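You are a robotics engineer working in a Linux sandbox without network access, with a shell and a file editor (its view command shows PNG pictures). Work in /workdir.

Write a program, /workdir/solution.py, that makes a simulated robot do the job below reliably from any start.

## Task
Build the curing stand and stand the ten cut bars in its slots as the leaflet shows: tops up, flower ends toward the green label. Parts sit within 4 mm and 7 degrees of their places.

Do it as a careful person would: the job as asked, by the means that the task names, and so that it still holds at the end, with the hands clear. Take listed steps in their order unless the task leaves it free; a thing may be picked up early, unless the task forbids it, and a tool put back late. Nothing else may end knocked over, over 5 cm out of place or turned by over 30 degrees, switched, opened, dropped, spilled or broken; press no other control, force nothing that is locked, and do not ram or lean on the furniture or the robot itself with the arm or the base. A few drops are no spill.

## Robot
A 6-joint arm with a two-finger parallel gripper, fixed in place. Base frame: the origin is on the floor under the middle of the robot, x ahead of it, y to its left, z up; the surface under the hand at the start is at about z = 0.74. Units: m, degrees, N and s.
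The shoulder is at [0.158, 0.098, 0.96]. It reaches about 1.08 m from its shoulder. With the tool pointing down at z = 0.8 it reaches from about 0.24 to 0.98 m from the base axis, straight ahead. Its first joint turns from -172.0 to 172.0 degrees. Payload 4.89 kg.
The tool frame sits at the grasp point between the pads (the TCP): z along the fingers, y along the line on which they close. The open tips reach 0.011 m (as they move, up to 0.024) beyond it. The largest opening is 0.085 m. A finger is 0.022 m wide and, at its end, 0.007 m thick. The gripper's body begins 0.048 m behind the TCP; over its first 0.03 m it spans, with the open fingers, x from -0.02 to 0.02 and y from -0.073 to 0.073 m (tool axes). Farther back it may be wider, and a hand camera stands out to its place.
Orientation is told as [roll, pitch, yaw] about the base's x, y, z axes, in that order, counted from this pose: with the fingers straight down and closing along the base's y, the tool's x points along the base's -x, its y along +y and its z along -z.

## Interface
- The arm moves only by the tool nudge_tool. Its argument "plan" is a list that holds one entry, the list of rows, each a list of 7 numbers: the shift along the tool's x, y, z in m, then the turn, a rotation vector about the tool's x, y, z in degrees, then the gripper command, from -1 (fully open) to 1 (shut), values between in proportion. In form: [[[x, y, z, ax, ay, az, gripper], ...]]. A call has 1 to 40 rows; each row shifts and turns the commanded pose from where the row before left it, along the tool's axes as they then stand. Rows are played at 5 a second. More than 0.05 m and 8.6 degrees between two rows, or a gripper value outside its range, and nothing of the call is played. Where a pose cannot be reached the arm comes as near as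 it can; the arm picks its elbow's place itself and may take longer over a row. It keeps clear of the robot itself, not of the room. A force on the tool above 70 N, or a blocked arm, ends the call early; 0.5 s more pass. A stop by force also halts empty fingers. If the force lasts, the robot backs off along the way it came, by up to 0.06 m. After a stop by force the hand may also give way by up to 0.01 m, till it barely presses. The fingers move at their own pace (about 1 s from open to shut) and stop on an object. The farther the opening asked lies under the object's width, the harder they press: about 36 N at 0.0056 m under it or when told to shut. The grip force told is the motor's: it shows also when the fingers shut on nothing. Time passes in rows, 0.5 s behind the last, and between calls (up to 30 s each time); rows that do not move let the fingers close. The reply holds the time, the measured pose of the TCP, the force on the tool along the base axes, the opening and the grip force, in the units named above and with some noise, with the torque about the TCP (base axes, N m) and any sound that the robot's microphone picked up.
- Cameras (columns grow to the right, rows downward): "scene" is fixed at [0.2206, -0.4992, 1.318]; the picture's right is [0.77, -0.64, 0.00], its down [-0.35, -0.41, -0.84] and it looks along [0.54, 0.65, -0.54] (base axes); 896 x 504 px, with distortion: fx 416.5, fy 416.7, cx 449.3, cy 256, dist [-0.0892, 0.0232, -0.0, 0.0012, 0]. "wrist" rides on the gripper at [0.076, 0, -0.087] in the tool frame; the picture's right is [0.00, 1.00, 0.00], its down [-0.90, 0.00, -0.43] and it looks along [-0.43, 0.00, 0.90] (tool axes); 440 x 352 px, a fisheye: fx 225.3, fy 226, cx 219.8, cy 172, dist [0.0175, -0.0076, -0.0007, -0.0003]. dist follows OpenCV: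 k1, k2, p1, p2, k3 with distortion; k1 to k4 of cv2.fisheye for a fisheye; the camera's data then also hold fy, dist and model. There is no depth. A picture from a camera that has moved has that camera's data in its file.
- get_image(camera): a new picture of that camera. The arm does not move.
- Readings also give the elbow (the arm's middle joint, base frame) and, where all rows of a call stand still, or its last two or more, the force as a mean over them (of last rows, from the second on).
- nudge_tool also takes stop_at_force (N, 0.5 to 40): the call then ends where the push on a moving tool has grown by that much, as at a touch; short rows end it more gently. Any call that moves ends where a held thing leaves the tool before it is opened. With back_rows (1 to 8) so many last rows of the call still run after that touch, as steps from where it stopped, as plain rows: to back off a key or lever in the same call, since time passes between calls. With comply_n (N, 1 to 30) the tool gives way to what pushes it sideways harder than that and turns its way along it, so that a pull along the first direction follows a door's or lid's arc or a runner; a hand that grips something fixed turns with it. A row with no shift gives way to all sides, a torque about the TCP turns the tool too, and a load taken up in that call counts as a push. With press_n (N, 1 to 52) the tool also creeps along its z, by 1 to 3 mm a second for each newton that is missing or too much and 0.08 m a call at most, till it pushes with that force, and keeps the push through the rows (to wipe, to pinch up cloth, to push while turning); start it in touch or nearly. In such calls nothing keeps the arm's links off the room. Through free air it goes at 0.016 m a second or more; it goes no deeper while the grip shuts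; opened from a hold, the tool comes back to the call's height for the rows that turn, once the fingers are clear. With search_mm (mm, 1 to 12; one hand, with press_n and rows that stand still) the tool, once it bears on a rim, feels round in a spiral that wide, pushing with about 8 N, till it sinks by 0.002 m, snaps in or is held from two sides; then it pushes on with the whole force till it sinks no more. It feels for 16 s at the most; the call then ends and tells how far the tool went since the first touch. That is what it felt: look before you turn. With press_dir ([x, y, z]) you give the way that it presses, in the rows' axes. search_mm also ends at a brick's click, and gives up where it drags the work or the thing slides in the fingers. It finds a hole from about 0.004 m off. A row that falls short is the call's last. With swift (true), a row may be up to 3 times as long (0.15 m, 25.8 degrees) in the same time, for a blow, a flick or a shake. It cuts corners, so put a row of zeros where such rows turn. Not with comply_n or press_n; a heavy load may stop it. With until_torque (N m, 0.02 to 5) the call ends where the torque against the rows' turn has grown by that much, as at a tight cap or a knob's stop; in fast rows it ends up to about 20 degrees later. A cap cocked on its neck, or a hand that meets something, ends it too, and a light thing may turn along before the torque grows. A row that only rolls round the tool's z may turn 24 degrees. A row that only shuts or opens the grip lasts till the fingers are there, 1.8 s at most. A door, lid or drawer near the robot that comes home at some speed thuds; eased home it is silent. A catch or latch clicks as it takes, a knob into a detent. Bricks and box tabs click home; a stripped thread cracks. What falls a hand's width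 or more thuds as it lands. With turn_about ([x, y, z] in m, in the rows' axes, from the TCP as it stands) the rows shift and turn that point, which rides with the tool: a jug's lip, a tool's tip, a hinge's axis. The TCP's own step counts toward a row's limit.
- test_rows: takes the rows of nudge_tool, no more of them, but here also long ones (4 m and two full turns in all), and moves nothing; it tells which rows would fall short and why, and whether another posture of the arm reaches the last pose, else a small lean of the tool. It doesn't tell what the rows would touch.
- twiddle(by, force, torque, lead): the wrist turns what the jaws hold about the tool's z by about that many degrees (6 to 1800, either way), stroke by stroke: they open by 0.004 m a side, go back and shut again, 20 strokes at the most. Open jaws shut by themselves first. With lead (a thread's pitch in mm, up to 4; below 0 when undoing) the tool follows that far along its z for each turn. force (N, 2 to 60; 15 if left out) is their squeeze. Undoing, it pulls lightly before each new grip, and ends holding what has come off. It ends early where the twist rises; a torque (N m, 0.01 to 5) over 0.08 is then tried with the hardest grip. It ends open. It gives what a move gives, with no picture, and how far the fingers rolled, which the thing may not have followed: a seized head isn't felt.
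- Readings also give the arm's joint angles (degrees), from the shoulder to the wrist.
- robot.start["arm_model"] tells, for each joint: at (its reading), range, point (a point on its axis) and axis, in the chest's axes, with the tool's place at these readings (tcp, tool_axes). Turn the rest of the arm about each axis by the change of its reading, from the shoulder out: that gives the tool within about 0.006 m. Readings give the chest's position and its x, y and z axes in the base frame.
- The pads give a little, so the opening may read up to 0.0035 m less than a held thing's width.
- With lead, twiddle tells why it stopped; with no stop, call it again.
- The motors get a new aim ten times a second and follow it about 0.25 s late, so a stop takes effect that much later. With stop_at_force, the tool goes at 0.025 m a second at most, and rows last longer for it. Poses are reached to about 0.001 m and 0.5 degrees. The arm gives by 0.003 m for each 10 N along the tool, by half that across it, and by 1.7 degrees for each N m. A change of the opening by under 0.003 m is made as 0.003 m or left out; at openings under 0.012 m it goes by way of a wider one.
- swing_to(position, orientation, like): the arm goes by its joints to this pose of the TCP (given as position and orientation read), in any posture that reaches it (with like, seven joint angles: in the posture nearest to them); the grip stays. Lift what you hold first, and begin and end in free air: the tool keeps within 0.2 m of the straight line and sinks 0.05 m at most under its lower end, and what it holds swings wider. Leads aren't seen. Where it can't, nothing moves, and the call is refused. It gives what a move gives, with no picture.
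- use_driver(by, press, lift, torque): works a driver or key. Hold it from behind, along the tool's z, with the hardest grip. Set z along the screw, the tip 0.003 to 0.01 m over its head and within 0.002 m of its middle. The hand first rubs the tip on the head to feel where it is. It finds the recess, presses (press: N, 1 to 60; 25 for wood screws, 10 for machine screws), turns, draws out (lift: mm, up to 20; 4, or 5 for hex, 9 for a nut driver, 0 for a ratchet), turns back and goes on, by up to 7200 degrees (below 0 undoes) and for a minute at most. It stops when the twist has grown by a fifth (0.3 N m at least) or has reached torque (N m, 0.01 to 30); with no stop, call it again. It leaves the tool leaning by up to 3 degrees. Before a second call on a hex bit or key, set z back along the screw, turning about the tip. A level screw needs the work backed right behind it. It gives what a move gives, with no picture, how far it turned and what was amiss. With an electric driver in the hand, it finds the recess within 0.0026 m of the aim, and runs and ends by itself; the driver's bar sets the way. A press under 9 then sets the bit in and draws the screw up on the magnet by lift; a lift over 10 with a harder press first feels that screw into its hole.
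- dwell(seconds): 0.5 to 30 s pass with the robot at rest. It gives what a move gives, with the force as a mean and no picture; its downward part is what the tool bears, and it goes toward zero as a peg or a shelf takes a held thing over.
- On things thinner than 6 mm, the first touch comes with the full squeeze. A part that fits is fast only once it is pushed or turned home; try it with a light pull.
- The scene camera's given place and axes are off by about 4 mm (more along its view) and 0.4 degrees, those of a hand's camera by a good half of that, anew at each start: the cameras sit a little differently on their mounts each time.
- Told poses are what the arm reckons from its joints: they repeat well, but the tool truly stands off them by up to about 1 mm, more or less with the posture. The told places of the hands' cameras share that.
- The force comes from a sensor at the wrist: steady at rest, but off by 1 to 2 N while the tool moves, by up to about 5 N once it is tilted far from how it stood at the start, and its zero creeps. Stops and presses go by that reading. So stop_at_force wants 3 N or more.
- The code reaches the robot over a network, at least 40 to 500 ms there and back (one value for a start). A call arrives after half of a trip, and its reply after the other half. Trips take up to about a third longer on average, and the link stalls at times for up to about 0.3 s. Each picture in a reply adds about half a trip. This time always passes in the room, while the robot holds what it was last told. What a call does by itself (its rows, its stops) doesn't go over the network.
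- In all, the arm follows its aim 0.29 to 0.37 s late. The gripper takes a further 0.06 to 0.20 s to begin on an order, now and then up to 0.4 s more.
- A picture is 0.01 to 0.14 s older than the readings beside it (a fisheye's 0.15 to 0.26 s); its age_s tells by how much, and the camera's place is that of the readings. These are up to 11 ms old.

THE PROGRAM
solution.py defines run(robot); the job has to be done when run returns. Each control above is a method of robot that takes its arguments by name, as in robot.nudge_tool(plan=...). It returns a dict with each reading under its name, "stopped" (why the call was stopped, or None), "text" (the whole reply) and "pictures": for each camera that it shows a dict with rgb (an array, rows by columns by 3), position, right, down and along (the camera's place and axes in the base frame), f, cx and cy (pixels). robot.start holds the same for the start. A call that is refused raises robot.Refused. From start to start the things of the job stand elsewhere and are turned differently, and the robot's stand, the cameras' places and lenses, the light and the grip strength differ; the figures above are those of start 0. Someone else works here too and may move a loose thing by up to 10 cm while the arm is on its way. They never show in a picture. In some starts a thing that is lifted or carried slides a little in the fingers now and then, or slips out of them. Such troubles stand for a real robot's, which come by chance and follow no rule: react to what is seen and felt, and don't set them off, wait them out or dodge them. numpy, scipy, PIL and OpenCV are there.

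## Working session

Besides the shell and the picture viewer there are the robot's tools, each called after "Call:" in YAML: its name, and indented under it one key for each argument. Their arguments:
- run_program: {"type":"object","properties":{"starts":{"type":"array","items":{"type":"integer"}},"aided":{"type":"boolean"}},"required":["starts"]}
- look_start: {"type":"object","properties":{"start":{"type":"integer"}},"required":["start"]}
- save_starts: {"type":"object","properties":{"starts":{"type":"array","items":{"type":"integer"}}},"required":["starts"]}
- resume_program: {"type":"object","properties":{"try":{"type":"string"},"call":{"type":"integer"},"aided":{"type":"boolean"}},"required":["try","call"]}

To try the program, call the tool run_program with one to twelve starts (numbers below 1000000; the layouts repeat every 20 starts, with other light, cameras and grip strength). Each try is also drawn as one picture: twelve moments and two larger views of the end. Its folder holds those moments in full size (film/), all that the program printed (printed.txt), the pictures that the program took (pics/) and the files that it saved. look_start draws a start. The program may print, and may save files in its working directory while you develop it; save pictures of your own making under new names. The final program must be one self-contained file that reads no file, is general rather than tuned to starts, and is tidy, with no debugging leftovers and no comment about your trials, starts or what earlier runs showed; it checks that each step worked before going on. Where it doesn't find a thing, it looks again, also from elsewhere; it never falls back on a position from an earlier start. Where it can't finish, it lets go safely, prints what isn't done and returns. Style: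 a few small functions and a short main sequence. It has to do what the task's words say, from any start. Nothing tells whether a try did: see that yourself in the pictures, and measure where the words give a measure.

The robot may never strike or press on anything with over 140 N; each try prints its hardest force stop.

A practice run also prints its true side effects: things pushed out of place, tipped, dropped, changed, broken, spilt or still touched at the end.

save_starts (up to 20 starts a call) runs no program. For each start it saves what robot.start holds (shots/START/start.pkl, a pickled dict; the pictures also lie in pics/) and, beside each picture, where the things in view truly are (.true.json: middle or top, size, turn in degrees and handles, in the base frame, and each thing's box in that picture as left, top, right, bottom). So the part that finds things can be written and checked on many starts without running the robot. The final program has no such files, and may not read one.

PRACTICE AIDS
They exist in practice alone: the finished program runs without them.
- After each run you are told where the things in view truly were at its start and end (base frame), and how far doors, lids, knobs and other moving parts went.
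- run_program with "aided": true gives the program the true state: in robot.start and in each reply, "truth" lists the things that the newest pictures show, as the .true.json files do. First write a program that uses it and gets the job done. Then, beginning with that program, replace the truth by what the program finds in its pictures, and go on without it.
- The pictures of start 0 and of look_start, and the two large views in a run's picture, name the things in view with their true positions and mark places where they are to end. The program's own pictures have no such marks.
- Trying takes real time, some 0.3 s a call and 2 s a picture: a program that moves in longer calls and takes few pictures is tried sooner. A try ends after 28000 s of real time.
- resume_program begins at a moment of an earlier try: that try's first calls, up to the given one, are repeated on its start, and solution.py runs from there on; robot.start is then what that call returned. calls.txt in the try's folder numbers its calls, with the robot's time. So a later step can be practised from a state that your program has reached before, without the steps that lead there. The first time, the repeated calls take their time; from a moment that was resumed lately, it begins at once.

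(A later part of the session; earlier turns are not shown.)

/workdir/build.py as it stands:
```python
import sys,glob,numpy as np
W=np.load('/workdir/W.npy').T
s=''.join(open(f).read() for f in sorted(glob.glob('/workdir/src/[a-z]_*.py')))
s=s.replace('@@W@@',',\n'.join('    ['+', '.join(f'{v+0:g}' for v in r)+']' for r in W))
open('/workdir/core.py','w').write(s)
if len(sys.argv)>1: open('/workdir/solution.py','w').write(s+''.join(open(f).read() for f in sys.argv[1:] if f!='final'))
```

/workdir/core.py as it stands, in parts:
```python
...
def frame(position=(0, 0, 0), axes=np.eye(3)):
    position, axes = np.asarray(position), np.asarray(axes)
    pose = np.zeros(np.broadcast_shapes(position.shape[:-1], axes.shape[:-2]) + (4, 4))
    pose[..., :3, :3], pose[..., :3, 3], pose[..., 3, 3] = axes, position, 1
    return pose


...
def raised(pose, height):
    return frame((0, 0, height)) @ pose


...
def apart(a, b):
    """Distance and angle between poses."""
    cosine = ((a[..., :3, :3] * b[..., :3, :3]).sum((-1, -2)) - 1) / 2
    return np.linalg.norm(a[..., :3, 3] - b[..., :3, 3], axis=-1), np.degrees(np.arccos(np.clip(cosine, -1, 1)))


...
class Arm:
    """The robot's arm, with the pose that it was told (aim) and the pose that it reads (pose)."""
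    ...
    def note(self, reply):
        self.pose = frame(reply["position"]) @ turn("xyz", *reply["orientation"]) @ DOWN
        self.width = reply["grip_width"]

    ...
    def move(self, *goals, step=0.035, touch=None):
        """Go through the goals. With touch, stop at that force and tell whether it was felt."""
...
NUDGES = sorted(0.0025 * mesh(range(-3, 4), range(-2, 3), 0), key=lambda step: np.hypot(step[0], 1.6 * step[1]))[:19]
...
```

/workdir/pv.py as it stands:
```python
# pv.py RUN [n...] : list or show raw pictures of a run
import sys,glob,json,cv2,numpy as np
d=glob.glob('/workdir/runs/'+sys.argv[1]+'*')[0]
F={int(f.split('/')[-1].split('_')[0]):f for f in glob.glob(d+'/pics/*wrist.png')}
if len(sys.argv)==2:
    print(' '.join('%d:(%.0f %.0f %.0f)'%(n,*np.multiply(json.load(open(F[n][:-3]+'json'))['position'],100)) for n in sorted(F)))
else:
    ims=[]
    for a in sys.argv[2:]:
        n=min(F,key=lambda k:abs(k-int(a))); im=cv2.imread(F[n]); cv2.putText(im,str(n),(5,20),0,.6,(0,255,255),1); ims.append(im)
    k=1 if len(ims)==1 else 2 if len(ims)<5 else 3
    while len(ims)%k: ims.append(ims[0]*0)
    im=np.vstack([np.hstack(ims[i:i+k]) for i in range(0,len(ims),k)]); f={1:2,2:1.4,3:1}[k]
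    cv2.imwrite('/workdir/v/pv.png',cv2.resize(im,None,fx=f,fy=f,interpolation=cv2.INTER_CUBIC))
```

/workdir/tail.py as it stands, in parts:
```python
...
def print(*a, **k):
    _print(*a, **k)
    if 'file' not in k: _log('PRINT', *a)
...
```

Call:
run_program:
  starts: [1013,1014,1015,1016,1017,1018,1019,1020,1021,1022]

```text
start 1013: the program ran to its end; ended at 575 s after 281 calls; force stops 0; side effects: none; picture: runs/028_start1013/film.png
truly, at the start (base frame, m): curing stand base middle [0.705, 0.015, 0.756], turned -90.0 degrees; upper deck middle [0.542, 0.016, 0.753], turned -86.0 degrees; cut soap bar middle [0.579, 0.416, 0.788], turned -65.0 degrees; cut soap bar middle [0.6, 0.371, 0.788], turned -65.0 degrees; cut soap bar middle [0.622, 0.325, 0.788], turned -65.0 degrees; cut soap bar middle [0.643, 0.28, 0.788], turned -65.0 degrees; cut soap bar middle [0.664, 0.235, 0.788], turned -65.0 degrees; stand post middle [0.703, 0.407, 0.815], turned -65.0 degrees; stand post middle [0.736, 0.335, 0.815], turned -65.0 degrees; cut soap bar middle [0.63, -0.196, 0.788], turned -103.0 degrees; cut soap bar middle [0.619, -0.245, 0.788], turned -103.0 degrees; cut soap bar middle [0.608, -0.294, 0.788], turned -103.0 degrees; cut soap bar middle [0.597, -0.342, 0.788], turned -103.0 degrees; cut soap bar middle [0.586, -0.391, 0.788], turned -103.0 degrees; stand post middle [0.722, -0.278, 0.815], turned -103.0 degrees; stand post middle [0.705, -0.356, 0.815], turned -103.0 degrees
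truly, at the end (base frame, m): curing stand base middle [0.705, 0.015, 0.756], turned -90.0 degrees; upper deck middle [0.705, 0.014, 0.871], turned -90.0 degrees; cut soap bar middle [0.704, 0.103, 0.908], turned -90.0 degrees; cut soap bar middle [0.706, 0.058, 0.908], turned -90.0 degrees; cut soap bar middle [0.704, 0.014, 0.908], turned -90.0 degrees; cut soap bar middle [0.703, -0.032, 0.908], turned -90.0 degrees; cut soap bar middle [0.704, -0.077, 0.908], turned -90.0 degrees; stand post middle [0.664, 0.143, 0.808], turned -127.0 degrees; stand post middle [0.747, 0.143, 0.808], turned -36.0 degrees; cut soap bar middle [0.704, 0.104, 0.796], turned -90.0 degrees; cut soap bar middle [0.705, 0.059, 0.796], turned -90.0 degrees; cut soap bar middle [0.704, 0.014, 0.796], turned -90.0 degrees; cut soap bar middle [0.705, -0.031, 0.796], turned -90.0 degrees; cut soap bar middle [0.705, -0.076, 0.796], turned -90.0 degrees; stand post middle [0.747, -0.114, 0.808], turned -113.0 degrees; stand post middle [0.663, -0.113, 0.808], turned 44.0 degrees
Looking again: stopped in row 11: the held thing left the tool; the commanded pose is now the measured one
The stand is built and holds all ten bars.

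start 1014: the program ran to its end; ended at 590 s after 258 calls; force stops 0; side effects: none; picture: runs/028_start1014/film.png
truly, at the start (base frame, m): curing stand base middle [0.652, -0.104, 0.756], turned -90.0 degrees; upper deck middle [0.501, -0.096, 0.753], turned -83.0 degrees; cut soap bar middle [0.55, 0.328, 0.788], turned -99.0 degrees; cut soap bar middle [0.542, 0.278, 0.788], turned -99.0 degrees; cut soap bar middle [0.534, 0.229, 0.788], turned -99.0 degrees; cut soap bar middle [0.526, 0.18, 0.788], turned -99.0 degrees; cut soap bar middle [0.518, 0.13, 0.788], turned -99.0 degrees; stand post middle [0.647, 0.251, 0.815], turned -99.0 degrees; stand post middle [0.634, 0.172, 0.815], turned -99.0 degrees; cut soap bar middle [0.547, -0.292, 0.788], turned -91.0 degrees; cut soap bar middle [0.546, -0.342, 0.788], turned -91.0 degrees; cut soap bar middle [0.546, -0.392, 0.788], turned -91.0 degrees; cut soap bar middle [0.545, -0.442, 0.788], turned -91.0 degrees; cut soap bar middle [0.544, -0.492, 0.788], turned -91.0 degrees; stand post middle [0.654, -0.353, 0.815], turned -91.0 degrees; stand post middle [0.653, -0.433, 0.815], turned -91.0 degrees
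truly, at the end (base frame, m): curing stand base middle [0.652, -0.103, 0.756], turned -90.0 degrees; upper deck middle [0.652, -0.103, 0.871], turned -89.0 degrees; cut soap bar middle [0.652, -0.012, 0.908], turned -89.0 degrees; cut soap bar middle [0.65, -0.058, 0.908], turned -89.0 degrees; cut soap bar middle [0.651, -0.102, 0.908], turned -89.0 degrees; cut soap bar middle [0.652, -0.147, 0.908], turned -89.0 degrees; cut soap bar middle [0.654, -0.192, 0.908], turned -89.0 degrees; stand post middle [0.609, 0.025, 0.808], turned -148.0 degrees; stand post middle [0.693, 0.025, 0.808], turned -162.0 degrees; cut soap bar middle [0.652, -0.012, 0.796], turned -90.0 degrees; cut soap bar middle [0.652, -0.058, 0.796], turned -89.0 degrees; cut soap bar middle [0.652, -0.103, 0.796], turned -89.0 degrees; cut soap bar middle [0.652, -0.148, 0.796], turned -90.0 degrees; cut soap bar middle [0.652, -0.193, 0.796], turned -89.0 degrees; stand post middle [0.695, -0.231, 0.808], turned -99.0 degrees; stand post middle [0.611, -0.232, 0.808], turned -109.0 degrees
The stand is built and holds all ten bars.

start 1015: the program ran to its end; ended at 653 s after 278 calls; force stops 0; side effects: none; picture: runs/028_start1015/film.png
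truly, at the start (base frame, m): curing stand base middle [0.746, -0.034, 0.756], turned -95.0 degrees; upper deck middle [0.582, -0.044, 0.753], turned -99.0 degrees; cut soap bar middle [0.673, 0.398, 0.788], turned -114.0 degrees; cut soap bar middle [0.653, 0.353, 0.788], turned -114.0 degrees; cut soap bar middle [0.633, 0.307, 0.788], turned -114.0 degrees; cut soap bar middle [0.612, 0.261, 0.788], turned -114.0 degrees; cut soap bar middle [0.592, 0.216, 0.788], turned -114.0 degrees; stand post middle [0.748, 0.299, 0.815], turned -114.0 degrees; stand post middle [0.715, 0.226, 0.815], turned -114.0 degrees; cut soap bar middle [0.639, -0.248, 0.788], turned -93.0 degrees; cut soap bar middle [0.637, -0.298, 0.788], turned -93.0 degrees; cut soap bar middle [0.635, -0.348, 0.788], turned -93.0 degrees; cut soap bar middle [0.633, -0.398, 0.788], turned -93.0 degrees; cut soap bar middle [0.63, -0.448, 0.788], turned -93.0 degrees; stand post middle [0.745, -0.313, 0.815], turned -93.0 degrees; stand post middle [0.741, -0.393, 0.815], turned -93.0 degrees
truly, at the end (base frame, m): curing stand base middle [0.745, -0.036, 0.756], turned -95.0 degrees; upper deck middle [0.744, -0.037, 0.871], turned -95.0 degrees; cut soap bar middle [0.752, 0.052, 0.908], turned -95.0 degrees; cut soap bar middle [0.748, 0.007, 0.908], turned -95.0 degrees; cut soap bar middle [0.743, -0.038, 0.908], turned -95.0 degrees; cut soap bar middle [0.739, -0.082, 0.908], turned -96.0 degrees; cut soap bar middle [0.736, -0.127, 0.908], turned -96.0 degrees; stand post middle [0.714, 0.095, 0.808], turned -176.0 degrees; stand post middle [0.798, 0.088, 0.808], turned -102.0 degrees; cut soap bar middle [0.751, 0.053, 0.796], turned -95.0 degrees; cut soap bar middle [0.747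, 0.009, 0.796], turned -96.0 degrees; cut soap bar middle [0.746, -0.037, 0.796], turned -95.0 degrees; cut soap bar middle [0.741, -0.082, 0.796], turned -95.0 degrees; cut soap bar middle [0.736, -0.126, 0.796], turned -95.0 degrees; stand post middle [0.775, -0.167, 0.808], turned -109.0 degrees; stand post middle [0.692, -0.16, 0.808], turned -132.0 degrees
The stand is built and holds all ten bars.

start 1016: the program ran to its end; ended at 707 s after 323 calls; force stops 0; side effects: none; picture: runs/028_start1016/film.png
truly, at the start (base frame, m): curing stand base middle [0.788, 0.045, 0.756], turned -92.0 degrees; upper deck middle [0.65, 0.057, 0.753], turned -88.0 degrees; cut soap bar middle [0.727, 0.482, 0.788], turned -95.0 degrees; cut soap bar middle [0.723, 0.432, 0.788], turned -95.0 degrees; cut soap bar middle [0.718, 0.382, 0.788], turned -95.0 degrees; cut soap bar middle [0.713, 0.332, 0.788], turned -95.0 degrees; cut soap bar middle [0.708, 0.283, 0.788], turned -95.0 degrees; stand post middle [0.829, 0.412, 0.815], turned -95.0 degrees; stand post middle [0.822, 0.332, 0.815], turned -95.0 degrees; cut soap bar middle [0.688, -0.152, 0.788], turned -89.0 degrees; cut soap bar middle [0.689, -0.202, 0.788], turned -89.0 degrees; cut soap bar middle [0.69, -0.252, 0.788], turned -89.0 degrees; cut soap bar middle [0.69, -0.302, 0.788], turned -89.0 degrees; cut soap bar middle [0.691, -0.352, 0.788], turned -89.0 degrees; stand post middle [0.797, -0.211, 0.815], turned -89.0 degrees; stand post middle [0.798, -0.291, 0.815], turned -89.0 degrees
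truly, at the end (base frame, m): curing stand base middle [0.788, 0.045, 0.756], turned -92.0 degrees; upper deck middle [0.787, 0.044, 0.871], turned -91.0 degrees; cut soap bar middle [0.788, 0.133, 0.908], turned -92.0 degrees; cut soap bar middle [0.787, 0.088, 0.908], turned -91.0 degrees; cut soap bar middle [0.785, 0.043, 0.908], turned -91.0 degrees; cut soap bar middle [0.785, -0.001, 0.908], turned -91.0 degrees; cut soap bar middle [0.783, -0.047, 0.908], turned -91.0 degrees; stand post middle [0.749, 0.174, 0.808], turned -162.0 degrees; stand post middle [0.833, 0.171, 0.808], turned -82.0 degrees; cut soap bar middle [0.789, 0.134, 0.796], turned -92.0 degrees; cut soap bar middle [0.789, 0.089, 0.796], turned -92.0 degrees; cut soap bar middle [0.787, 0.044, 0.796], turned -91.0 degrees; cut soap bar middle [0.785, -0.001, 0.796], turned -92.0 degrees; cut soap bar middle [0.784, -0.046, 0.796], turned -92.0 degrees; stand post middle [0.826, -0.085, 0.808], turned -115.0 degrees; stand post middle [0.742, -0.082, 0.808], turned -114.0 degrees
Looking again: the post does not go down
The stand is built and holds all ten bars.

start 1017: the program ran to its end; ended at 564 s after 260 calls; force stops 0; side effects: none; picture: runs/028_start1017/film.png
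truly, at the start (base frame, m): curing stand base middle [0.672, 0.022, 0.756], turned -89.0 degrees; upper deck middle [0.529, 0.035, 0.753], turned -89.0 degrees; cut soap bar middle [0.588, 0.427, 0.788], turned -90.0 degrees; cut soap bar middle [0.588, 0.377, 0.788], turned -90.0 degrees; cut soap bar middle [0.588, 0.327, 0.788], turned -90.0 degrees; cut soap bar middle [0.589, 0.277, 0.788], turned -90.0 degrees; cut soap bar middle [0.589, 0.227, 0.788], turned -90.0 degrees; stand post middle [0.696, 0.367, 0.815], turned -90.0 degrees; stand post middle [0.697, 0.287, 0.815], turned -90.0 degrees; cut soap bar middle [0.605, -0.197, 0.788], turned -86.0 degrees; cut soap bar middle [0.608, -0.247, 0.788], turned -86.0 degrees; cut soap bar middle [0.612, -0.297, 0.788], turned -86.0 degrees; cut soap bar middle [0.615, -0.347, 0.788], turned -86.0 degrees; cut soap bar middle [0.619, -0.397, 0.788], turned -86.0 degrees; stand post middle [0.717, -0.249, 0.815], turned -86.0 degrees; stand post middle [0.722, -0.329, 0.815], turned -86.0 degrees
truly, at the end (base frame, m): curing stand base middle [0.671, 0.019, 0.756], turned -88.0 degrees; upper deck middle [0.671, 0.019, 0.871], turned -88.0 degrees; cut soap bar middle [0.667, 0.108, 0.908], turned -88.0 degrees; cut soap bar middle [0.669, 0.063, 0.908], turned -89.0 degrees; cut soap bar middle [0.671, 0.018, 0.908], turned -89.0 degrees; cut soap bar middle [0.671, -0.027, 0.908], turned -88.0 degrees; cut soap bar middle [0.672, -0.072, 0.908], turned -89.0 degrees; stand post middle [0.625, 0.146, 0.808], turned -157.0 degrees; stand post middle [0.709, 0.149, 0.808], turned -54.0 degrees; cut soap bar middle [0.67, 0.109, 0.796], turned -89.0 degrees; cut soap bar middle [0.669, 0.063, 0.796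], turned -88.0 degrees; cut soap bar middle [0.67, 0.019, 0.796], turned -88.0 degrees; cut soap bar middle [0.671, -0.026, 0.796], turned -88.0 degrees; cut soap bar middle [0.675, -0.071, 0.796], turned -89.0 degrees; stand post middle [0.717, -0.107, 0.808], turned -99.0 degrees; stand post middle [0.633, -0.11, 0.808], turned -127.0 degrees
The stand is built and holds all ten bars.

start 1018: the program ran to its end; ended at 542 s after 252 calls; force stops 0; side effects: none; picture: runs/028_start1018/film.png
truly, at the start (base frame, m): curing stand base middle [0.755, -0.085, 0.756], turned -90.0 degrees; upper deck middle [0.59, -0.085, 0.753], turned -90.0 degrees; cut soap bar middle [0.678, 0.32, 0.788], turned -98.0 degrees; cut soap bar middle [0.671, 0.27, 0.788], turned -98.0 degrees; cut soap bar middle [0.665, 0.221, 0.788], turned -98.0 degrees; cut soap bar middle [0.658, 0.171, 0.788], turned -98.0 degrees; cut soap bar middle [0.651, 0.121, 0.788], turned -98.0 degrees; stand post middle [0.777, 0.246, 0.815], turned -98.0 degrees; stand post middle [0.766, 0.166, 0.815], turned -98.0 degrees; cut soap bar middle [0.675, -0.287, 0.788], turned -100.0 degrees; cut soap bar middle [0.667, -0.336, 0.788], turned -100.0 degrees; cut soap bar middle [0.658, -0.386, 0.788], turned -100.0 degrees; cut soap bar middle [0.65, -0.435, 0.788], turned -100.0 degrees; cut soap bar middle [0.642, -0.484, 0.788], turned -100.0 degrees; stand post middle [0.772, -0.364, 0.815], turned -100.0 degrees; stand post middle [0.758, -0.443, 0.815], turned -100.0 degrees
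truly, at the end (base frame, m): curing stand base middle [0.755, -0.085, 0.756], turned -90.0 degrees; upper deck middle [0.755, -0.084, 0.871], turned -90.0 degrees; cut soap bar middle [0.756, 0.006, 0.908], turned -90.0 degrees; cut soap bar middle [0.755, -0.039, 0.908], turned -90.0 degrees; cut soap bar middle [0.755, -0.084, 0.908], turned -90.0 degrees; cut soap bar middle [0.755, -0.128, 0.908], turned -90.0 degrees; cut soap bar middle [0.756, -0.173, 0.908], turned -90.0 degrees; stand post middle [0.713, 0.043, 0.808], turned -152.0 degrees; stand post middle [0.797, 0.043, 0.808], turned -60.0 degrees; cut soap bar middle [0.756, 0.006, 0.796], turned -90.0 degrees; cut soap bar middle [0.756, -0.041, 0.796], turned -90.0 degrees; cut soap bar middle [0.755, -0.085, 0.796], turned -90.0 degrees; cut soap bar middle [0.756, -0.13, 0.796], turned -90.0 degrees; cut soap bar middle [0.757, -0.175, 0.796], turned -90.0 degrees; stand post middle [0.797, -0.213, 0.808], turned -105.0 degrees; stand post middle [0.713, -0.213, 0.808], turned -125.0 degrees
The stand is built and holds all ten bars.

start 1019: the program ran to its end; ended at 710 s after 316 calls; force stops 0; side effects: none; picture: runs/028_start1019/film.png
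truly, at the start (base frame, m): curing stand base middle [0.723, -0.054, 0.756], turned -90.0 degrees; upper deck middle [0.567, -0.026, 0.753], turned -95.0 degrees; cut soap bar middle [0.637, 0.381, 0.788], turned -82.0 degrees; cut soap bar middle [0.643, 0.331, 0.788], turned -82.0 degrees; cut soap bar middle [0.65, 0.282, 0.788], turned -82.0 degrees; cut soap bar middle [0.657, 0.232, 0.788], turned -82.0 degrees; cut soap bar middle [0.663, 0.183, 0.788], turned -82.0 degrees; stand post middle [0.752, 0.336, 0.815], turned -82.0 degrees; stand post middle [0.762, 0.257, 0.815], turned -82.0 degrees; cut soap bar middle [0.652, -0.244, 0.788], turned -91.0 degrees; cut soap bar middle [0.651, -0.294, 0.788], turned -91.0 degrees; cut soap bar middle [0.65, -0.344, 0.788], turned -91.0 degrees; cut soap bar middle [0.649, -0.394, 0.788], turned -91.0 degrees; cut soap bar middle [0.648, -0.444, 0.788], turned -91.0 degrees; stand post middle [0.759, -0.306, 0.815], turned -91.0 degrees; stand post middle [0.757, -0.386, 0.815], turned -91.0 degrees
truly, at the end (base frame, m): curing stand base middle [0.723, -0.054, 0.756], turned -90.0 degrees; upper deck middle [0.724, -0.055, 0.871], turned -90.0 degrees; cut soap bar middle [0.724, 0.035, 0.908], turned -89.0 degrees; cut soap bar middle [0.724, -0.011, 0.908], turned -90.0 degrees; cut soap bar middle [0.724, -0.056, 0.908], turned -90.0 degrees; cut soap bar middle [0.723, -0.101, 0.908], turned -91.0 degrees; cut soap bar middle [0.724, -0.146, 0.908], turned -90.0 degrees; stand post middle [0.681, 0.073, 0.808], turned -138.0 degrees; stand post middle [0.765, 0.073, 0.808], turned -58.0 degrees; cut soap bar middle [0.723, 0.035, 0.796], turned -90.0 degrees; cut soap bar middle [0.724, -0.01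, 0.796], turned -90.0 degrees; cut soap bar middle [0.724, -0.055, 0.796], turned -90.0 degrees; cut soap bar middle [0.723, -0.1, 0.796], turned -89.0 degrees; cut soap bar middle [0.724, -0.145, 0.796], turned -90.0 degrees; stand post middle [0.766, -0.182, 0.808], turned -103.0 degrees; stand post middle [0.681, -0.183, 0.808], turned -127.0 degrees
Looking again: stopped in row 5: the held thing left the tool; the commanded pose is now the measured one
Looking again: stopped in row 6: the held thing left the tool; the commanded pose is now the measured one
The stand is built and holds all ten bars.

start 1020: the program ran to its end; ended at 869 s after 391 calls; force stops 0; side effects: none; picture: runs/028_start1020/film.png
truly, at the start (base frame, m): curing stand base middle [0.815, -0.024, 0.756], turned -101.0 degrees; upper deck middle [0.628, -0.041, 0.753], turned -85.0 degrees; cut soap bar middle [0.689, 0.379, 0.788], turned -88.0 degrees; cut soap bar middle [0.691, 0.329, 0.788], turned -88.0 degrees; cut soap bar middle [0.693, 0.279, 0.788], turned -88.0 degrees; cut soap bar middle [0.694, 0.229, 0.788], turned -88.0 degrees; cut soap bar middle [0.696, 0.179, 0.788], turned -88.0 degrees; stand post middle [0.799, 0.323, 0.815], turned -88.0 degrees; stand post middle [0.802, 0.243, 0.815], turned -88.0 degrees; cut soap bar middle [0.687, -0.245, 0.788], turned -90.0 degrees; cut soap bar middle [0.687, -0.295, 0.788], turned -90.0 degrees; cut soap bar middle [0.687, -0.345, 0.788], turned -90.0 degrees; cut soap bar middle [0.687, -0.395, 0.788], turned -90.0 degrees; cut soap bar middle [0.687, -0.445, 0.788], turned -90.0 degrees; stand post middle [0.795, -0.305, 0.815], turned -90.0 degrees; stand post middle [0.795,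 -0.385, 0.815], turned -90.0 degrees
truly, at the end (base frame, m): curing stand base middle [0.815, -0.024, 0.756], turned -101.0 degrees; upper deck middle [0.815, -0.024, 0.871], turned -101.0 degrees; cut soap bar middle [0.832, 0.064, 0.908], turned -101.0 degrees; cut soap bar middle [0.824, 0.02, 0.908], turned -102.0 degrees; cut soap bar middle [0.806, -0.068, 0.908], turned -101.0 degrees; cut soap bar middle [0.798, -0.114, 0.908], turned -101.0 degrees; cut soap bar middle [0.798, -0.111, 0.796], turned -101.0 degrees; stand post middle [0.799, 0.11, 0.808], turned -58.0 degrees; stand post middle [0.881, 0.094, 0.808], turned -67.0 degrees; cut soap bar middle [0.833, 0.064, 0.796], turned -101.0 degrees; cut soap bar middle [0.824, 0.02, 0.796], turned -101.0 degrees; cut soap bar middle [0.816, -0.024, 0.796], turned -101.0 degrees; cut soap bar middle [0.807, -0.068, 0.796], turned -101.0 degrees; cut soap bar middle [0.815, -0.024, 0.908], turned -102.0 degrees; stand post middle [0.831, -0.157, 0.808], turned -112.0 degrees; stand post middle [0.749, -0.141, 0.808], turned -99.0 degrees
Looking again: the post does not go down
The stand is built and holds all ten bars.

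start 1021: the program ran to its end; ended at 539 s after 260 calls; force stops 0; side effects: none; picture: runs/028_start1021/film.png
truly, at the start (base frame, m): curing stand base middle [0.684, -0.043, 0.756], turned -91.0 degrees; upper deck middle [0.536, -0.037, 0.753], turned -91.0 degrees; cut soap bar middle [0.591, 0.375, 0.788], turned -97.0 degrees; cut soap bar middle [0.585, 0.326, 0.788], turned -97.0 degrees; cut soap bar middle [0.579, 0.276, 0.788], turned -97.0 degrees; cut soap bar middle [0.573, 0.226, 0.788], turned -97.0 degrees; cut soap bar middle [0.567, 0.177, 0.788], turned -97.0 degrees; stand post middle [0.692, 0.303, 0.815], turned -97.0 degrees; stand post middle [0.682, 0.223, 0.815], turned -97.0 degrees; cut soap bar middle [0.604, -0.242, 0.788], turned -96.0 degrees; cut soap bar middle [0.598, -0.291, 0.788], turned -96.0 degrees; cut soap bar middle [0.593, -0.341, 0.788], turned -96.0 degrees; cut soap bar middle [0.587, -0.391, 0.788], turned -96.0 degrees; cut soap bar middle [0.581, -0.44, 0.788], turned -96.0 degrees; stand post middle [0.705, -0.313, 0.815], turned -96.0 degrees; stand post middle [0.696, -0.393, 0.815], turned -96.0 degrees
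truly, at the end (base frame, m): curing stand base middle [0.683, -0.045, 0.756], turned -91.0 degrees; upper deck middle [0.683, -0.046, 0.871], turned -91.0 degrees; cut soap bar middle [0.685, 0.044, 0.908], turned -91.0 degrees; cut soap bar middle [0.683, -0.001, 0.908], turned -91.0 degrees; cut soap bar middle [0.683, -0.046, 0.908], turned -91.0 degrees; cut soap bar middle [0.681, -0.091, 0.908], turned -91.0 degrees; cut soap bar middle [0.681, -0.136, 0.908], turned -91.0 degrees; stand post middle [0.643, 0.084, 0.808], turned -152.0 degrees; stand post middle [0.728, 0.082, 0.808], turned -61.0 degrees; cut soap bar middle [0.684, 0.044, 0.796], turned -91.0 degrees; cut soap bar middle [0.684, 0.001, 0.796], turned -91.0 degrees; cut soap bar middle [0.682, -0.046, 0.796], turned -91.0 degrees; cut soap bar middle [0.681, -0.091, 0.796], turned -91.0 degrees; cut soap bar middle [0.681, -0.136, 0.796], turned -91.0 degrees; stand post middle [0.722, -0.174, 0.808], turned -112.0 degrees; stand post middle [0.638, -0.172, 0.808], turned -126.0 degrees
The stand is built and holds all ten bars.

start 1022: the program ran to its end; ended at 532 s after 252 calls; force stops 0; side effects: none; picture: runs/028_start1022/film.png
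truly, at the start (base frame, m): curing stand base middle [0.669, 0.068, 0.756], turned -91.0 degrees; upper deck middle [0.519, 0.058, 0.753], turned -85.0 degrees; cut soap bar middle [0.616, 0.474, 0.788], turned -89.0 degrees; cut soap bar middle [0.616, 0.424, 0.788], turned -89.0 degrees; cut soap bar middle [0.617, 0.374, 0.788], turned -89.0 degrees; cut soap bar middle [0.617, 0.324, 0.788], turned -89.0 degrees; cut soap bar middle [0.618, 0.274, 0.788], turned -89.0 degrees; stand post middle [0.724, 0.416, 0.815], turned -89.0 degrees; stand post middle [0.725, 0.336, 0.815], turned -89.0 degrees; cut soap bar middle [0.589, -0.139, 0.788], turned -90.0 degrees; cut soap bar middle [0.59, -0.189, 0.788], turned -90.0 degrees; cut soap bar middle [0.59, -0.239, 0.788], turned -90.0 degrees; cut soap bar middle [0.59, -0.289, 0.788], turned -90.0 degrees; cut soap bar middle [0.59, -0.339, 0.788], turned -90.0 degrees; stand post middle [0.698, -0.198, 0.815], turned -90.0 degrees; stand post middle [0.698, -0.278, 0.815], turned -90.0 degrees
truly, at the end (base frame, m): curing stand base middle [0.669, 0.068, 0.756], turned -91.0 degrees; upper deck middle [0.668, 0.068, 0.871], turned -91.0 degrees; cut soap bar middle [0.668, 0.159, 0.908], turned -91.0 degrees; cut soap bar middle [0.668, 0.114, 0.908], turned -90.0 degrees; cut soap bar middle [0.667, 0.068, 0.908], turned -91.0 degrees; cut soap bar middle [0.666, 0.023, 0.908], turned -91.0 degrees; cut soap bar middle [0.666, -0.022, 0.908], turned -91.0 degrees; stand post middle [0.628, 0.196, 0.808], turned -153.0 degrees; stand post middle [0.712, 0.195, 0.808], turned -57.0 degrees; cut soap bar middle [0.669, 0.159, 0.796], turned -91.0 degrees; cut soap bar middle [0.668, 0.113, 0.796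], turned -90.0 degrees; cut soap bar middle [0.668, 0.069, 0.796], turned -91.0 degrees; cut soap bar middle [0.667, 0.024, 0.796], turned -91.0 degrees; cut soap bar middle [0.667, -0.022, 0.796], turned -91.0 degrees; stand post middle [0.709, -0.061, 0.808], turned -103.0 degrees; stand post middle [0.625, -0.059, 0.808], turned -108.0 degrees
The stand is built and holds all ten bars.
```

View /workdir/runs/028_start1019/film.png

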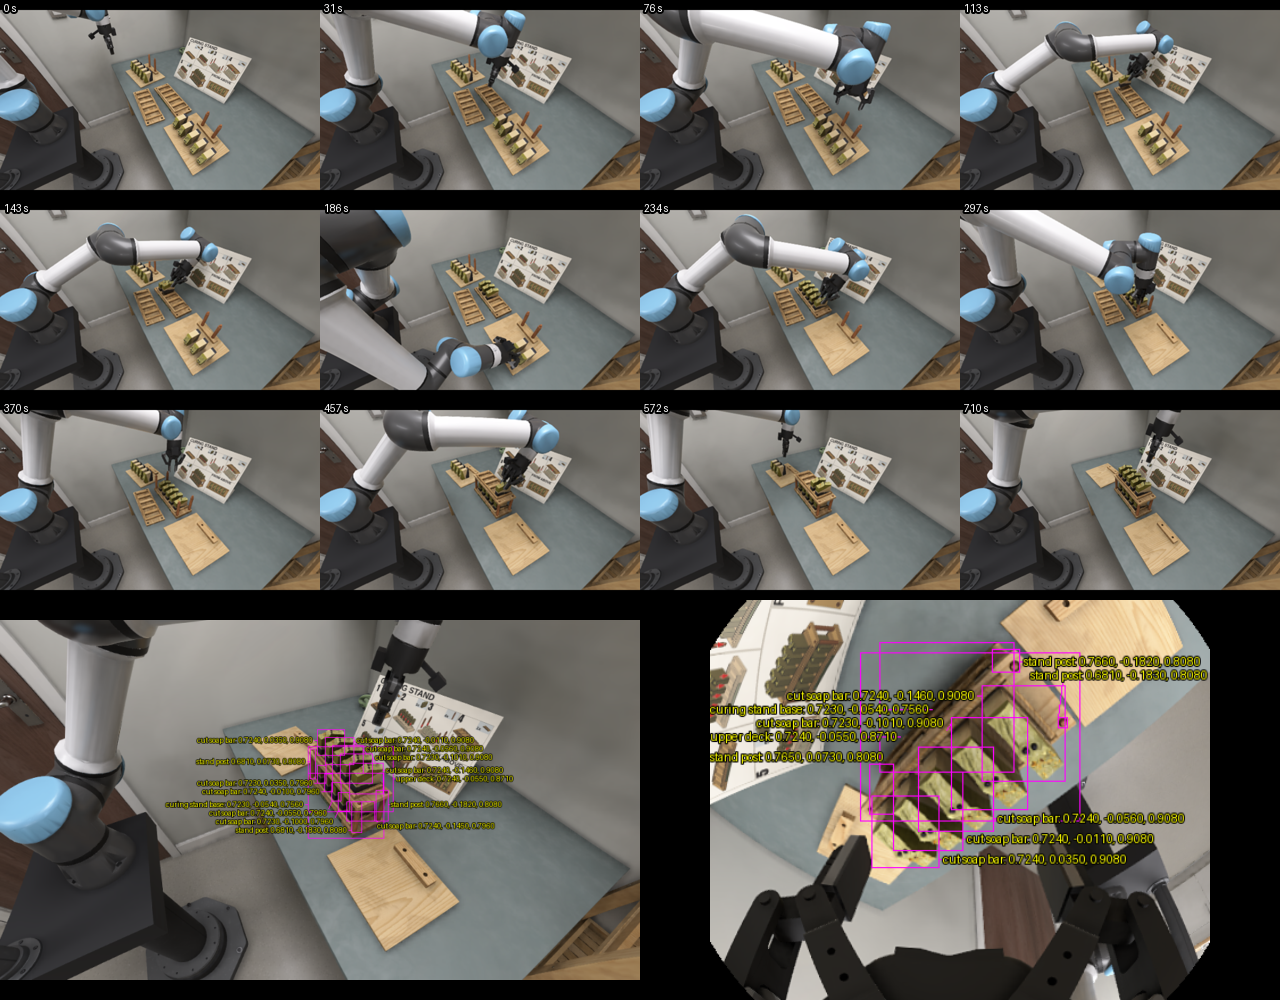

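```bash
cd /workdir; ls runs/028_start1019 runs/028_start1019/film; for s in 1016 1020; do echo $s; awk '{printf "%s", ($4=="get_image")? " "$1"i" : "."}' runs/028_start$s/calls.txt; echo; done
```

```text
runs/028_start1019:
calls.txt
film
film.png
pics
printed.txt
solution.py

runs/028_start1019/film:
00_0s.png
01_31s.png
02_76s.png
03_113s.png
04_143s.png
05_186s.png
06_234s.png
07_297s.png
08_370s.png
09_457s.png
10_572s.png
11_710s.png
1016
. 2i. 4i. 6i. 8i. 10i. 12i. 14i. 16i. 18i. 20i. 22i. 24i. 26i. 28i. 30i. 32i. 34i. 36i.. 39i.. 42i. 44i...... 51i.. 54i. 56i...... 63i.. 66i. 68i...... 75i.. 78i. 80i...... 87i.. 90i. 92i...... 99i. 101i. 103i. 105i.. 108i.. 111i. 113i...... 120i.. 123i. 125i....................................... 165i....... 173i. 175i. 177i. 179i.. 182i.. 185i. 187i...... 194i. 196i. 198i. 200i.. 203i.. 206i. 208i...... 215i.. 218i. 220i...... 227i. 229i. 231i. 233i.. 236i.. 239i. 241i...... 248i. 250i. 252i. 254i.. 257i.. 260i. 262i...... 269i.. 272i. 274i...... 281i.. 284i. 286i...... 293i.. 296i. 298i...... 305i.. 308i. 310i...... 317i. 319i. 321i. 323i
1020
. 2i. 4i. 6i. 8i. 10i. 12i. 14i. 16i. 18i. 20i. 22i. 24i. 26i. 28i. 30i. 32i. 34i. 36i.. 39i.. 42i. 44i...... 51i.. 54i. 56i...... 63i.. 66i. 68i...... 75i.. 78i. 80i...... 87i.. 90i. 92i...... 99i. 101i. 103i. 105i.. 108i.. 111i. 113i...... 120i.. 123i. 125i....................................... 165i........... 177i. 179i. 181i. 183i.. 186i.. 189i. 191i...... 198i. 200i. 202i. 204i.. 207i.. 210i. 212i...... 219i.. 222i. 224i...................... 247i. 249i. 251i. 253i.. 256i.. 259i. 261i...... 268i. 270i. 272i. 274i.. 277i.. 280i. 282i...... 289i.. 292i. 294i...... 301i.. 304i. 306i...... 313i.. 316i. 318i...... 325i.. 328i. 330i...... 337i.. 340i. 342i...... 349i.. 352i. 354i......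 361i.. 364i. 366i...... 373i.. 376i. 378i...... 385i. 387i. 389i. 391i
```

```bash
cd /workdir; grep -h -A22 "^\[173 " runs/024_start1008/log.txt | grep touch | cut -c1-110; ./py -c "
from core import *
print(np.array(NUDGES)[:,:2].T*1e3)"; ./py pv.py 028_start1016 125 165 187 208
```

```text
[175 402]   touch True dz 10.9 [0.2, -3.4, -2.8] [-0.23, 0.05, -0.12]
[177 406]   touch True dz 14.0 [-0.6, -3.4, -1.4] [-0.22, 0.05, -0.06]
[179 409]   touch True dz 10.8 [0.0, -3.4, -2.7] [-0.22, 0.06, -0.13]
[181 413]   touch True dz 13.6 [0.4, -2.9, -1.0] [-0.24, 0.05, -0.14]
[183 416]   touch True dz 13.7 [0.1, -3.5, -0.8] [-0.23, 0.06, -0.13]
[185 420]   touch True dz 13.7 [0.3, -3.1, -0.9] [-0.28, 0.07, -0.16]
[187 423]   touch True dz 13.9 [-0.4, -3.7, -0.6] [-0.22, 0.05, -0.09]
[189 426]   touch True dz 10.7 [-0.2, -3.1, -2.4] [-0.22, 0.06, -0.11]
[191 430]   touch True dz 13.8 [-0.1, -3.3, -1.5] [-0.23, 0.06, -0.12]
[193 433]   touch True dz 13.7 [0.1, -3.3, -0.9] [-0.24, 0.08, -0.14]
[195 437]   touch True dz 13.7 [0.0, -3.2, -1.6] [-0.25, 0.06, -0.13]
[197 440]   touch True dz 13.7 [-0.3, -3.2, -0.5] [-0.17, 0.03, -0.09]
[199 444]   touch True dz 13.6 [-0.3, -3.6, -1.6] [-0.23, 0.06, -0.1]
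[201 447]   touch True dz 13.8 [0.0, -3.2, -0.7] [-0.25, 0.08, -0.13]
[203 450]   touch True dz 13.8 [0.2, -3.4, -1.2] [-0.23, 0.07, -0.15]
[205 454]   touch True dz 13.5 [0.0, -2.9, -1.3] [-0.28, 0.08, -0.1]
[207 458]   touch True dz 13.6 [-0.4, -3.7, -0.8] [-0.22, 0.06, -0.11]
[209 461]   touch True dz 13.8 [-0.4, -2.8, -1.4] [-0.21, 0.04, -0.05]
[211 465]   touch True dz 13.6 [-0.1, -2.9, -0.9] [-0.22, 0.05, -0.11]
[215 478]   touch True dz 0.1 [0.4, -0.6, 0.8] [0.02, -0.01, 0.03]
[[ 0.  -2.5  2.5  0.   0.  -2.5 -2.5  2.5  2.5 -5.   5.  -5.  -5.   5.
   5.  -7.5  7.5  0.   0. ]
 [ 0.   0.   0.  -2.5  2.5 -2.5  2.5 -2.5  2.5  0.   0.  -2.5  2.5 -2.5
   2.5  0.   0.  -5.   5. ]]
```

View /workdir/v/pv.png

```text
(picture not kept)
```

```bash
cd /workdir && cat > /tmp/exp.py <<'EOF'

def run(robot):
    arm = Arm(robot); arm.opening = 0
    p0 = arm.pose; print(np.round(p0[:3,3]*1e3,1))
    for off in [(0,0),(1.5,0),(-1.5,0),(0,1.5),(0,-1.5),(3,0),(-3,0),(0,3),(0,-3),(-3,3)]:
        p = frame((off[0]/1e3,off[1]/1e3,0))@p0
        arm.move(frame((*arm.aim[:2,3],p0[2,3]+.012),p0[:3,:3]),step=.004); arm.move(raised(p,.010),step=.01); arm.move(raised(p,-.02),step=.0025,touch=5)
        s = str(off)+' touch %.1f'%((arm.pose-p0)[2,3]*1e3)
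        for k in range(2):
            if (arm.pose-p0)[2,3] < -.008: break
            t0 = robot.dwell(seconds=.5)['t']
            r = robot.nudge_tool(plan=[[[0,0,0,0,0,0,1]]*2], press_n=8, search_mm=4, press_dir=[float(v) for v in -arm.pose[2,:3]])
            arm.note(r); arm.aim = arm.pose
            s += ' > %s %.1fdeg %.0fs F%s %s'%(np.round((arm.pose-p0)[:3,3]*1e3,1), apart(arm.pose,p0)[1], r['t']-t0, r['contact_force'], (r['stopped'] or '')[:150])
            if off==(0,0): print(r['text'][:600])
        print(s)
EOF
python3 build.py /tmp/exp.py
```

```text
(no output)
```

Call:
resume_program:
  try: "028_start1016"
  call: 127

```text
start 1016: the program ran to its end; ended at 543 s after 54 calls; force stops 0; side effects: stand post is still touched; picture: runs/029_start1016/film.png
truly, at the start (base frame, m): curing stand base middle [0.788, 0.045, 0.756], turned -92.0 degrees; upper deck middle [0.65, 0.057, 0.753], turned -88.0 degrees; cut soap bar middle [0.727, 0.482, 0.788], turned -95.0 degrees; cut soap bar middle [0.723, 0.432, 0.788], turned -95.0 degrees; cut soap bar middle [0.718, 0.382, 0.788], turned -95.0 degrees; cut soap bar middle [0.713, 0.332, 0.788], turned -95.0 degrees; cut soap bar middle [0.708, 0.283, 0.788], turned -95.0 degrees; stand post middle [0.829, 0.412, 0.815], turned -95.0 degrees; stand post middle [0.822, 0.332, 0.815], turned -95.0 degrees; cut soap bar middle [0.688, -0.152, 0.788], turned -89.0 degrees; cut soap bar middle [0.689, -0.202, 0.788], turned -89.0 degrees; cut soap bar middle [0.69, -0.252, 0.788], turned -89.0 degrees; cut soap bar middle [0.69, -0.302, 0.788], turned -89.0 degrees; cut soap bar middle [0.691, -0.352, 0.788], turned -89.0 degrees; stand post middle [0.797, -0.211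, 0.815], turned -89.0 degrees; stand post middle [0.798, -0.291, 0.815], turned -89.0 degrees
truly, at the end (base frame, m): curing stand base middle [0.794, 0.045, 0.756], turned -90.0 degrees; upper deck middle [0.65, 0.057, 0.753], turned -88.0 degrees; cut soap bar middle [0.713, 0.332, 0.788], turned -95.0 degrees; cut soap bar middle [0.708, 0.283, 0.788], turned -95.0 degrees; cut soap bar middle [0.792, 0.135, 0.796], turned -90.0 degrees; cut soap bar middle [0.793, 0.09, 0.796], turned -90.0 degrees; cut soap bar middle [0.793, 0.045, 0.796], turned -89.0 degrees; cut soap bar middle [0.793, 0.0, 0.796], turned -90.0 degrees; cut soap bar middle [0.793, -0.045, 0.796], turned -90.0 degrees; stand post middle [0.837, -0.082, 0.808], turned -113.0 degrees; stand post middle [0.734, -0.079, 0.808], turned -132.0 degrees; bar board middle [0.722, -0.252, 0.752], turned -89.0 degrees; curing stand leaflet middle [1.087, 0.08, 0.873], turned -85.0 degrees
[740.9 -82.7 854.4]
(0, 0) touch -10.7
(1.5, 0) touch -10.8
(-1.5, 0) touch 0.2 > [ -1.6   0.5 -11. ] 0.8deg 19s F[3.7, -0.5, 7.4] 
(0, 1.5) touch 2.9 > [ -3.2   0.4 -11.2] 0.5deg 9s F[0.1, 0.8, 0.6] stopped in row 2: it sank and bears again, or is held from two sides; the commanded pose is now the measured one
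(0, -1.5) touch 2.6 > [ -0.2   2.7 -11.7] 0.9deg 16s F[0.1, 0.6, 1.3] stopped in row 2: it sank and bears again, or is held from two sides; the commanded pose is now the measured one
(3, 0) touch 2.1 > [  3.4   4.1 -11.8] 0.5deg 14s F[0.7, 0.9, 1.7] stopped in row 2: it sank and bears again, or is held from two sides; the commanded pose is now the measured one
(-3, 0) touch 1.9 > [-3.8 -0.1  1.5] 1.2deg 17s F[2.5, -0.8, 7.7]  > [ -6.5  -3.  -12.3] 2.7deg 9s F[-0.5, 0.6, 1.4] stopped in row 2: it sank and bears again, or is held from two sides; the commanded pose is now the measured one
(0, 3) touch 1.5 > [-0.3  2.8  1.1] 0.9deg 17s F[2.8, -0.1, 6.8]  > [-1.5  2.8  0.7] 0.9deg 17s F[2.7, 0.2, 7.4] 
(0, -3) touch 0.6 > [-0.8 -3.4  0.1] 1.0deg 18s F[1.2, 0.1, 7.1]  > [-2.1 -3.1 -0.3] 0.8deg 17s F[2.4, -1.4, 6.8] 
(-3, 3) touch 0.0 > [-2.9  3.2 -0.4] 1.0deg 18s F[-1.7, 0.7, 7.5]  > [ -8.4   4.7 -14.9] 1.4deg 8s F[0.4, 0.3, 0.3] stopped in row 2: it sank and bears again, or is held from two sides; the commanded pose is now the measured one
```

```bash
cd /workdir; cat > /tmp/exp.py <<'EOF'

def run(robot):
    arm = Arm(robot); arm.opening = 0
    p0 = raised(arm.pose,-.0107); R=np.random.default_rng(1)
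    for r in [0]+[1,1.4,1.8,2.2,2.6]*5:
        a=R.uniform(0,6.3); off=r*np.array([np.cos(a),np.sin(a),0])
        p = frame(off/1e3)@p0
        arm.move(raised(p,.021),step=.01); at=(arm.pose-p0)[:2,3]*1e3; arm.move(raised(p,-.008),step=.0025,touch=5)
        f=lambda: str(np.round((arm.pose-p0)[:3,3]*1e3,1).tolist())
        s = '%.1f %s '%(r,np.round(at,1).tolist())+f()
        for F in (5,12):
            if not .005 < (arm.pose-p0)[2,3] < .0128: break
            arm.move(raised(arm.aim,-.018),step=.0025,touch=F); s+=' >%d '%F+f()
        if (arm.pose-p0)[2,3]<.005: p0=frame(arm.pose[:3,3],p0[:3,:3]); arm.move(raised(p0,.021),step=.004)
        print(s)
EOF
python3 build.py /tmp/exp.py
```

```text
(no output)
```

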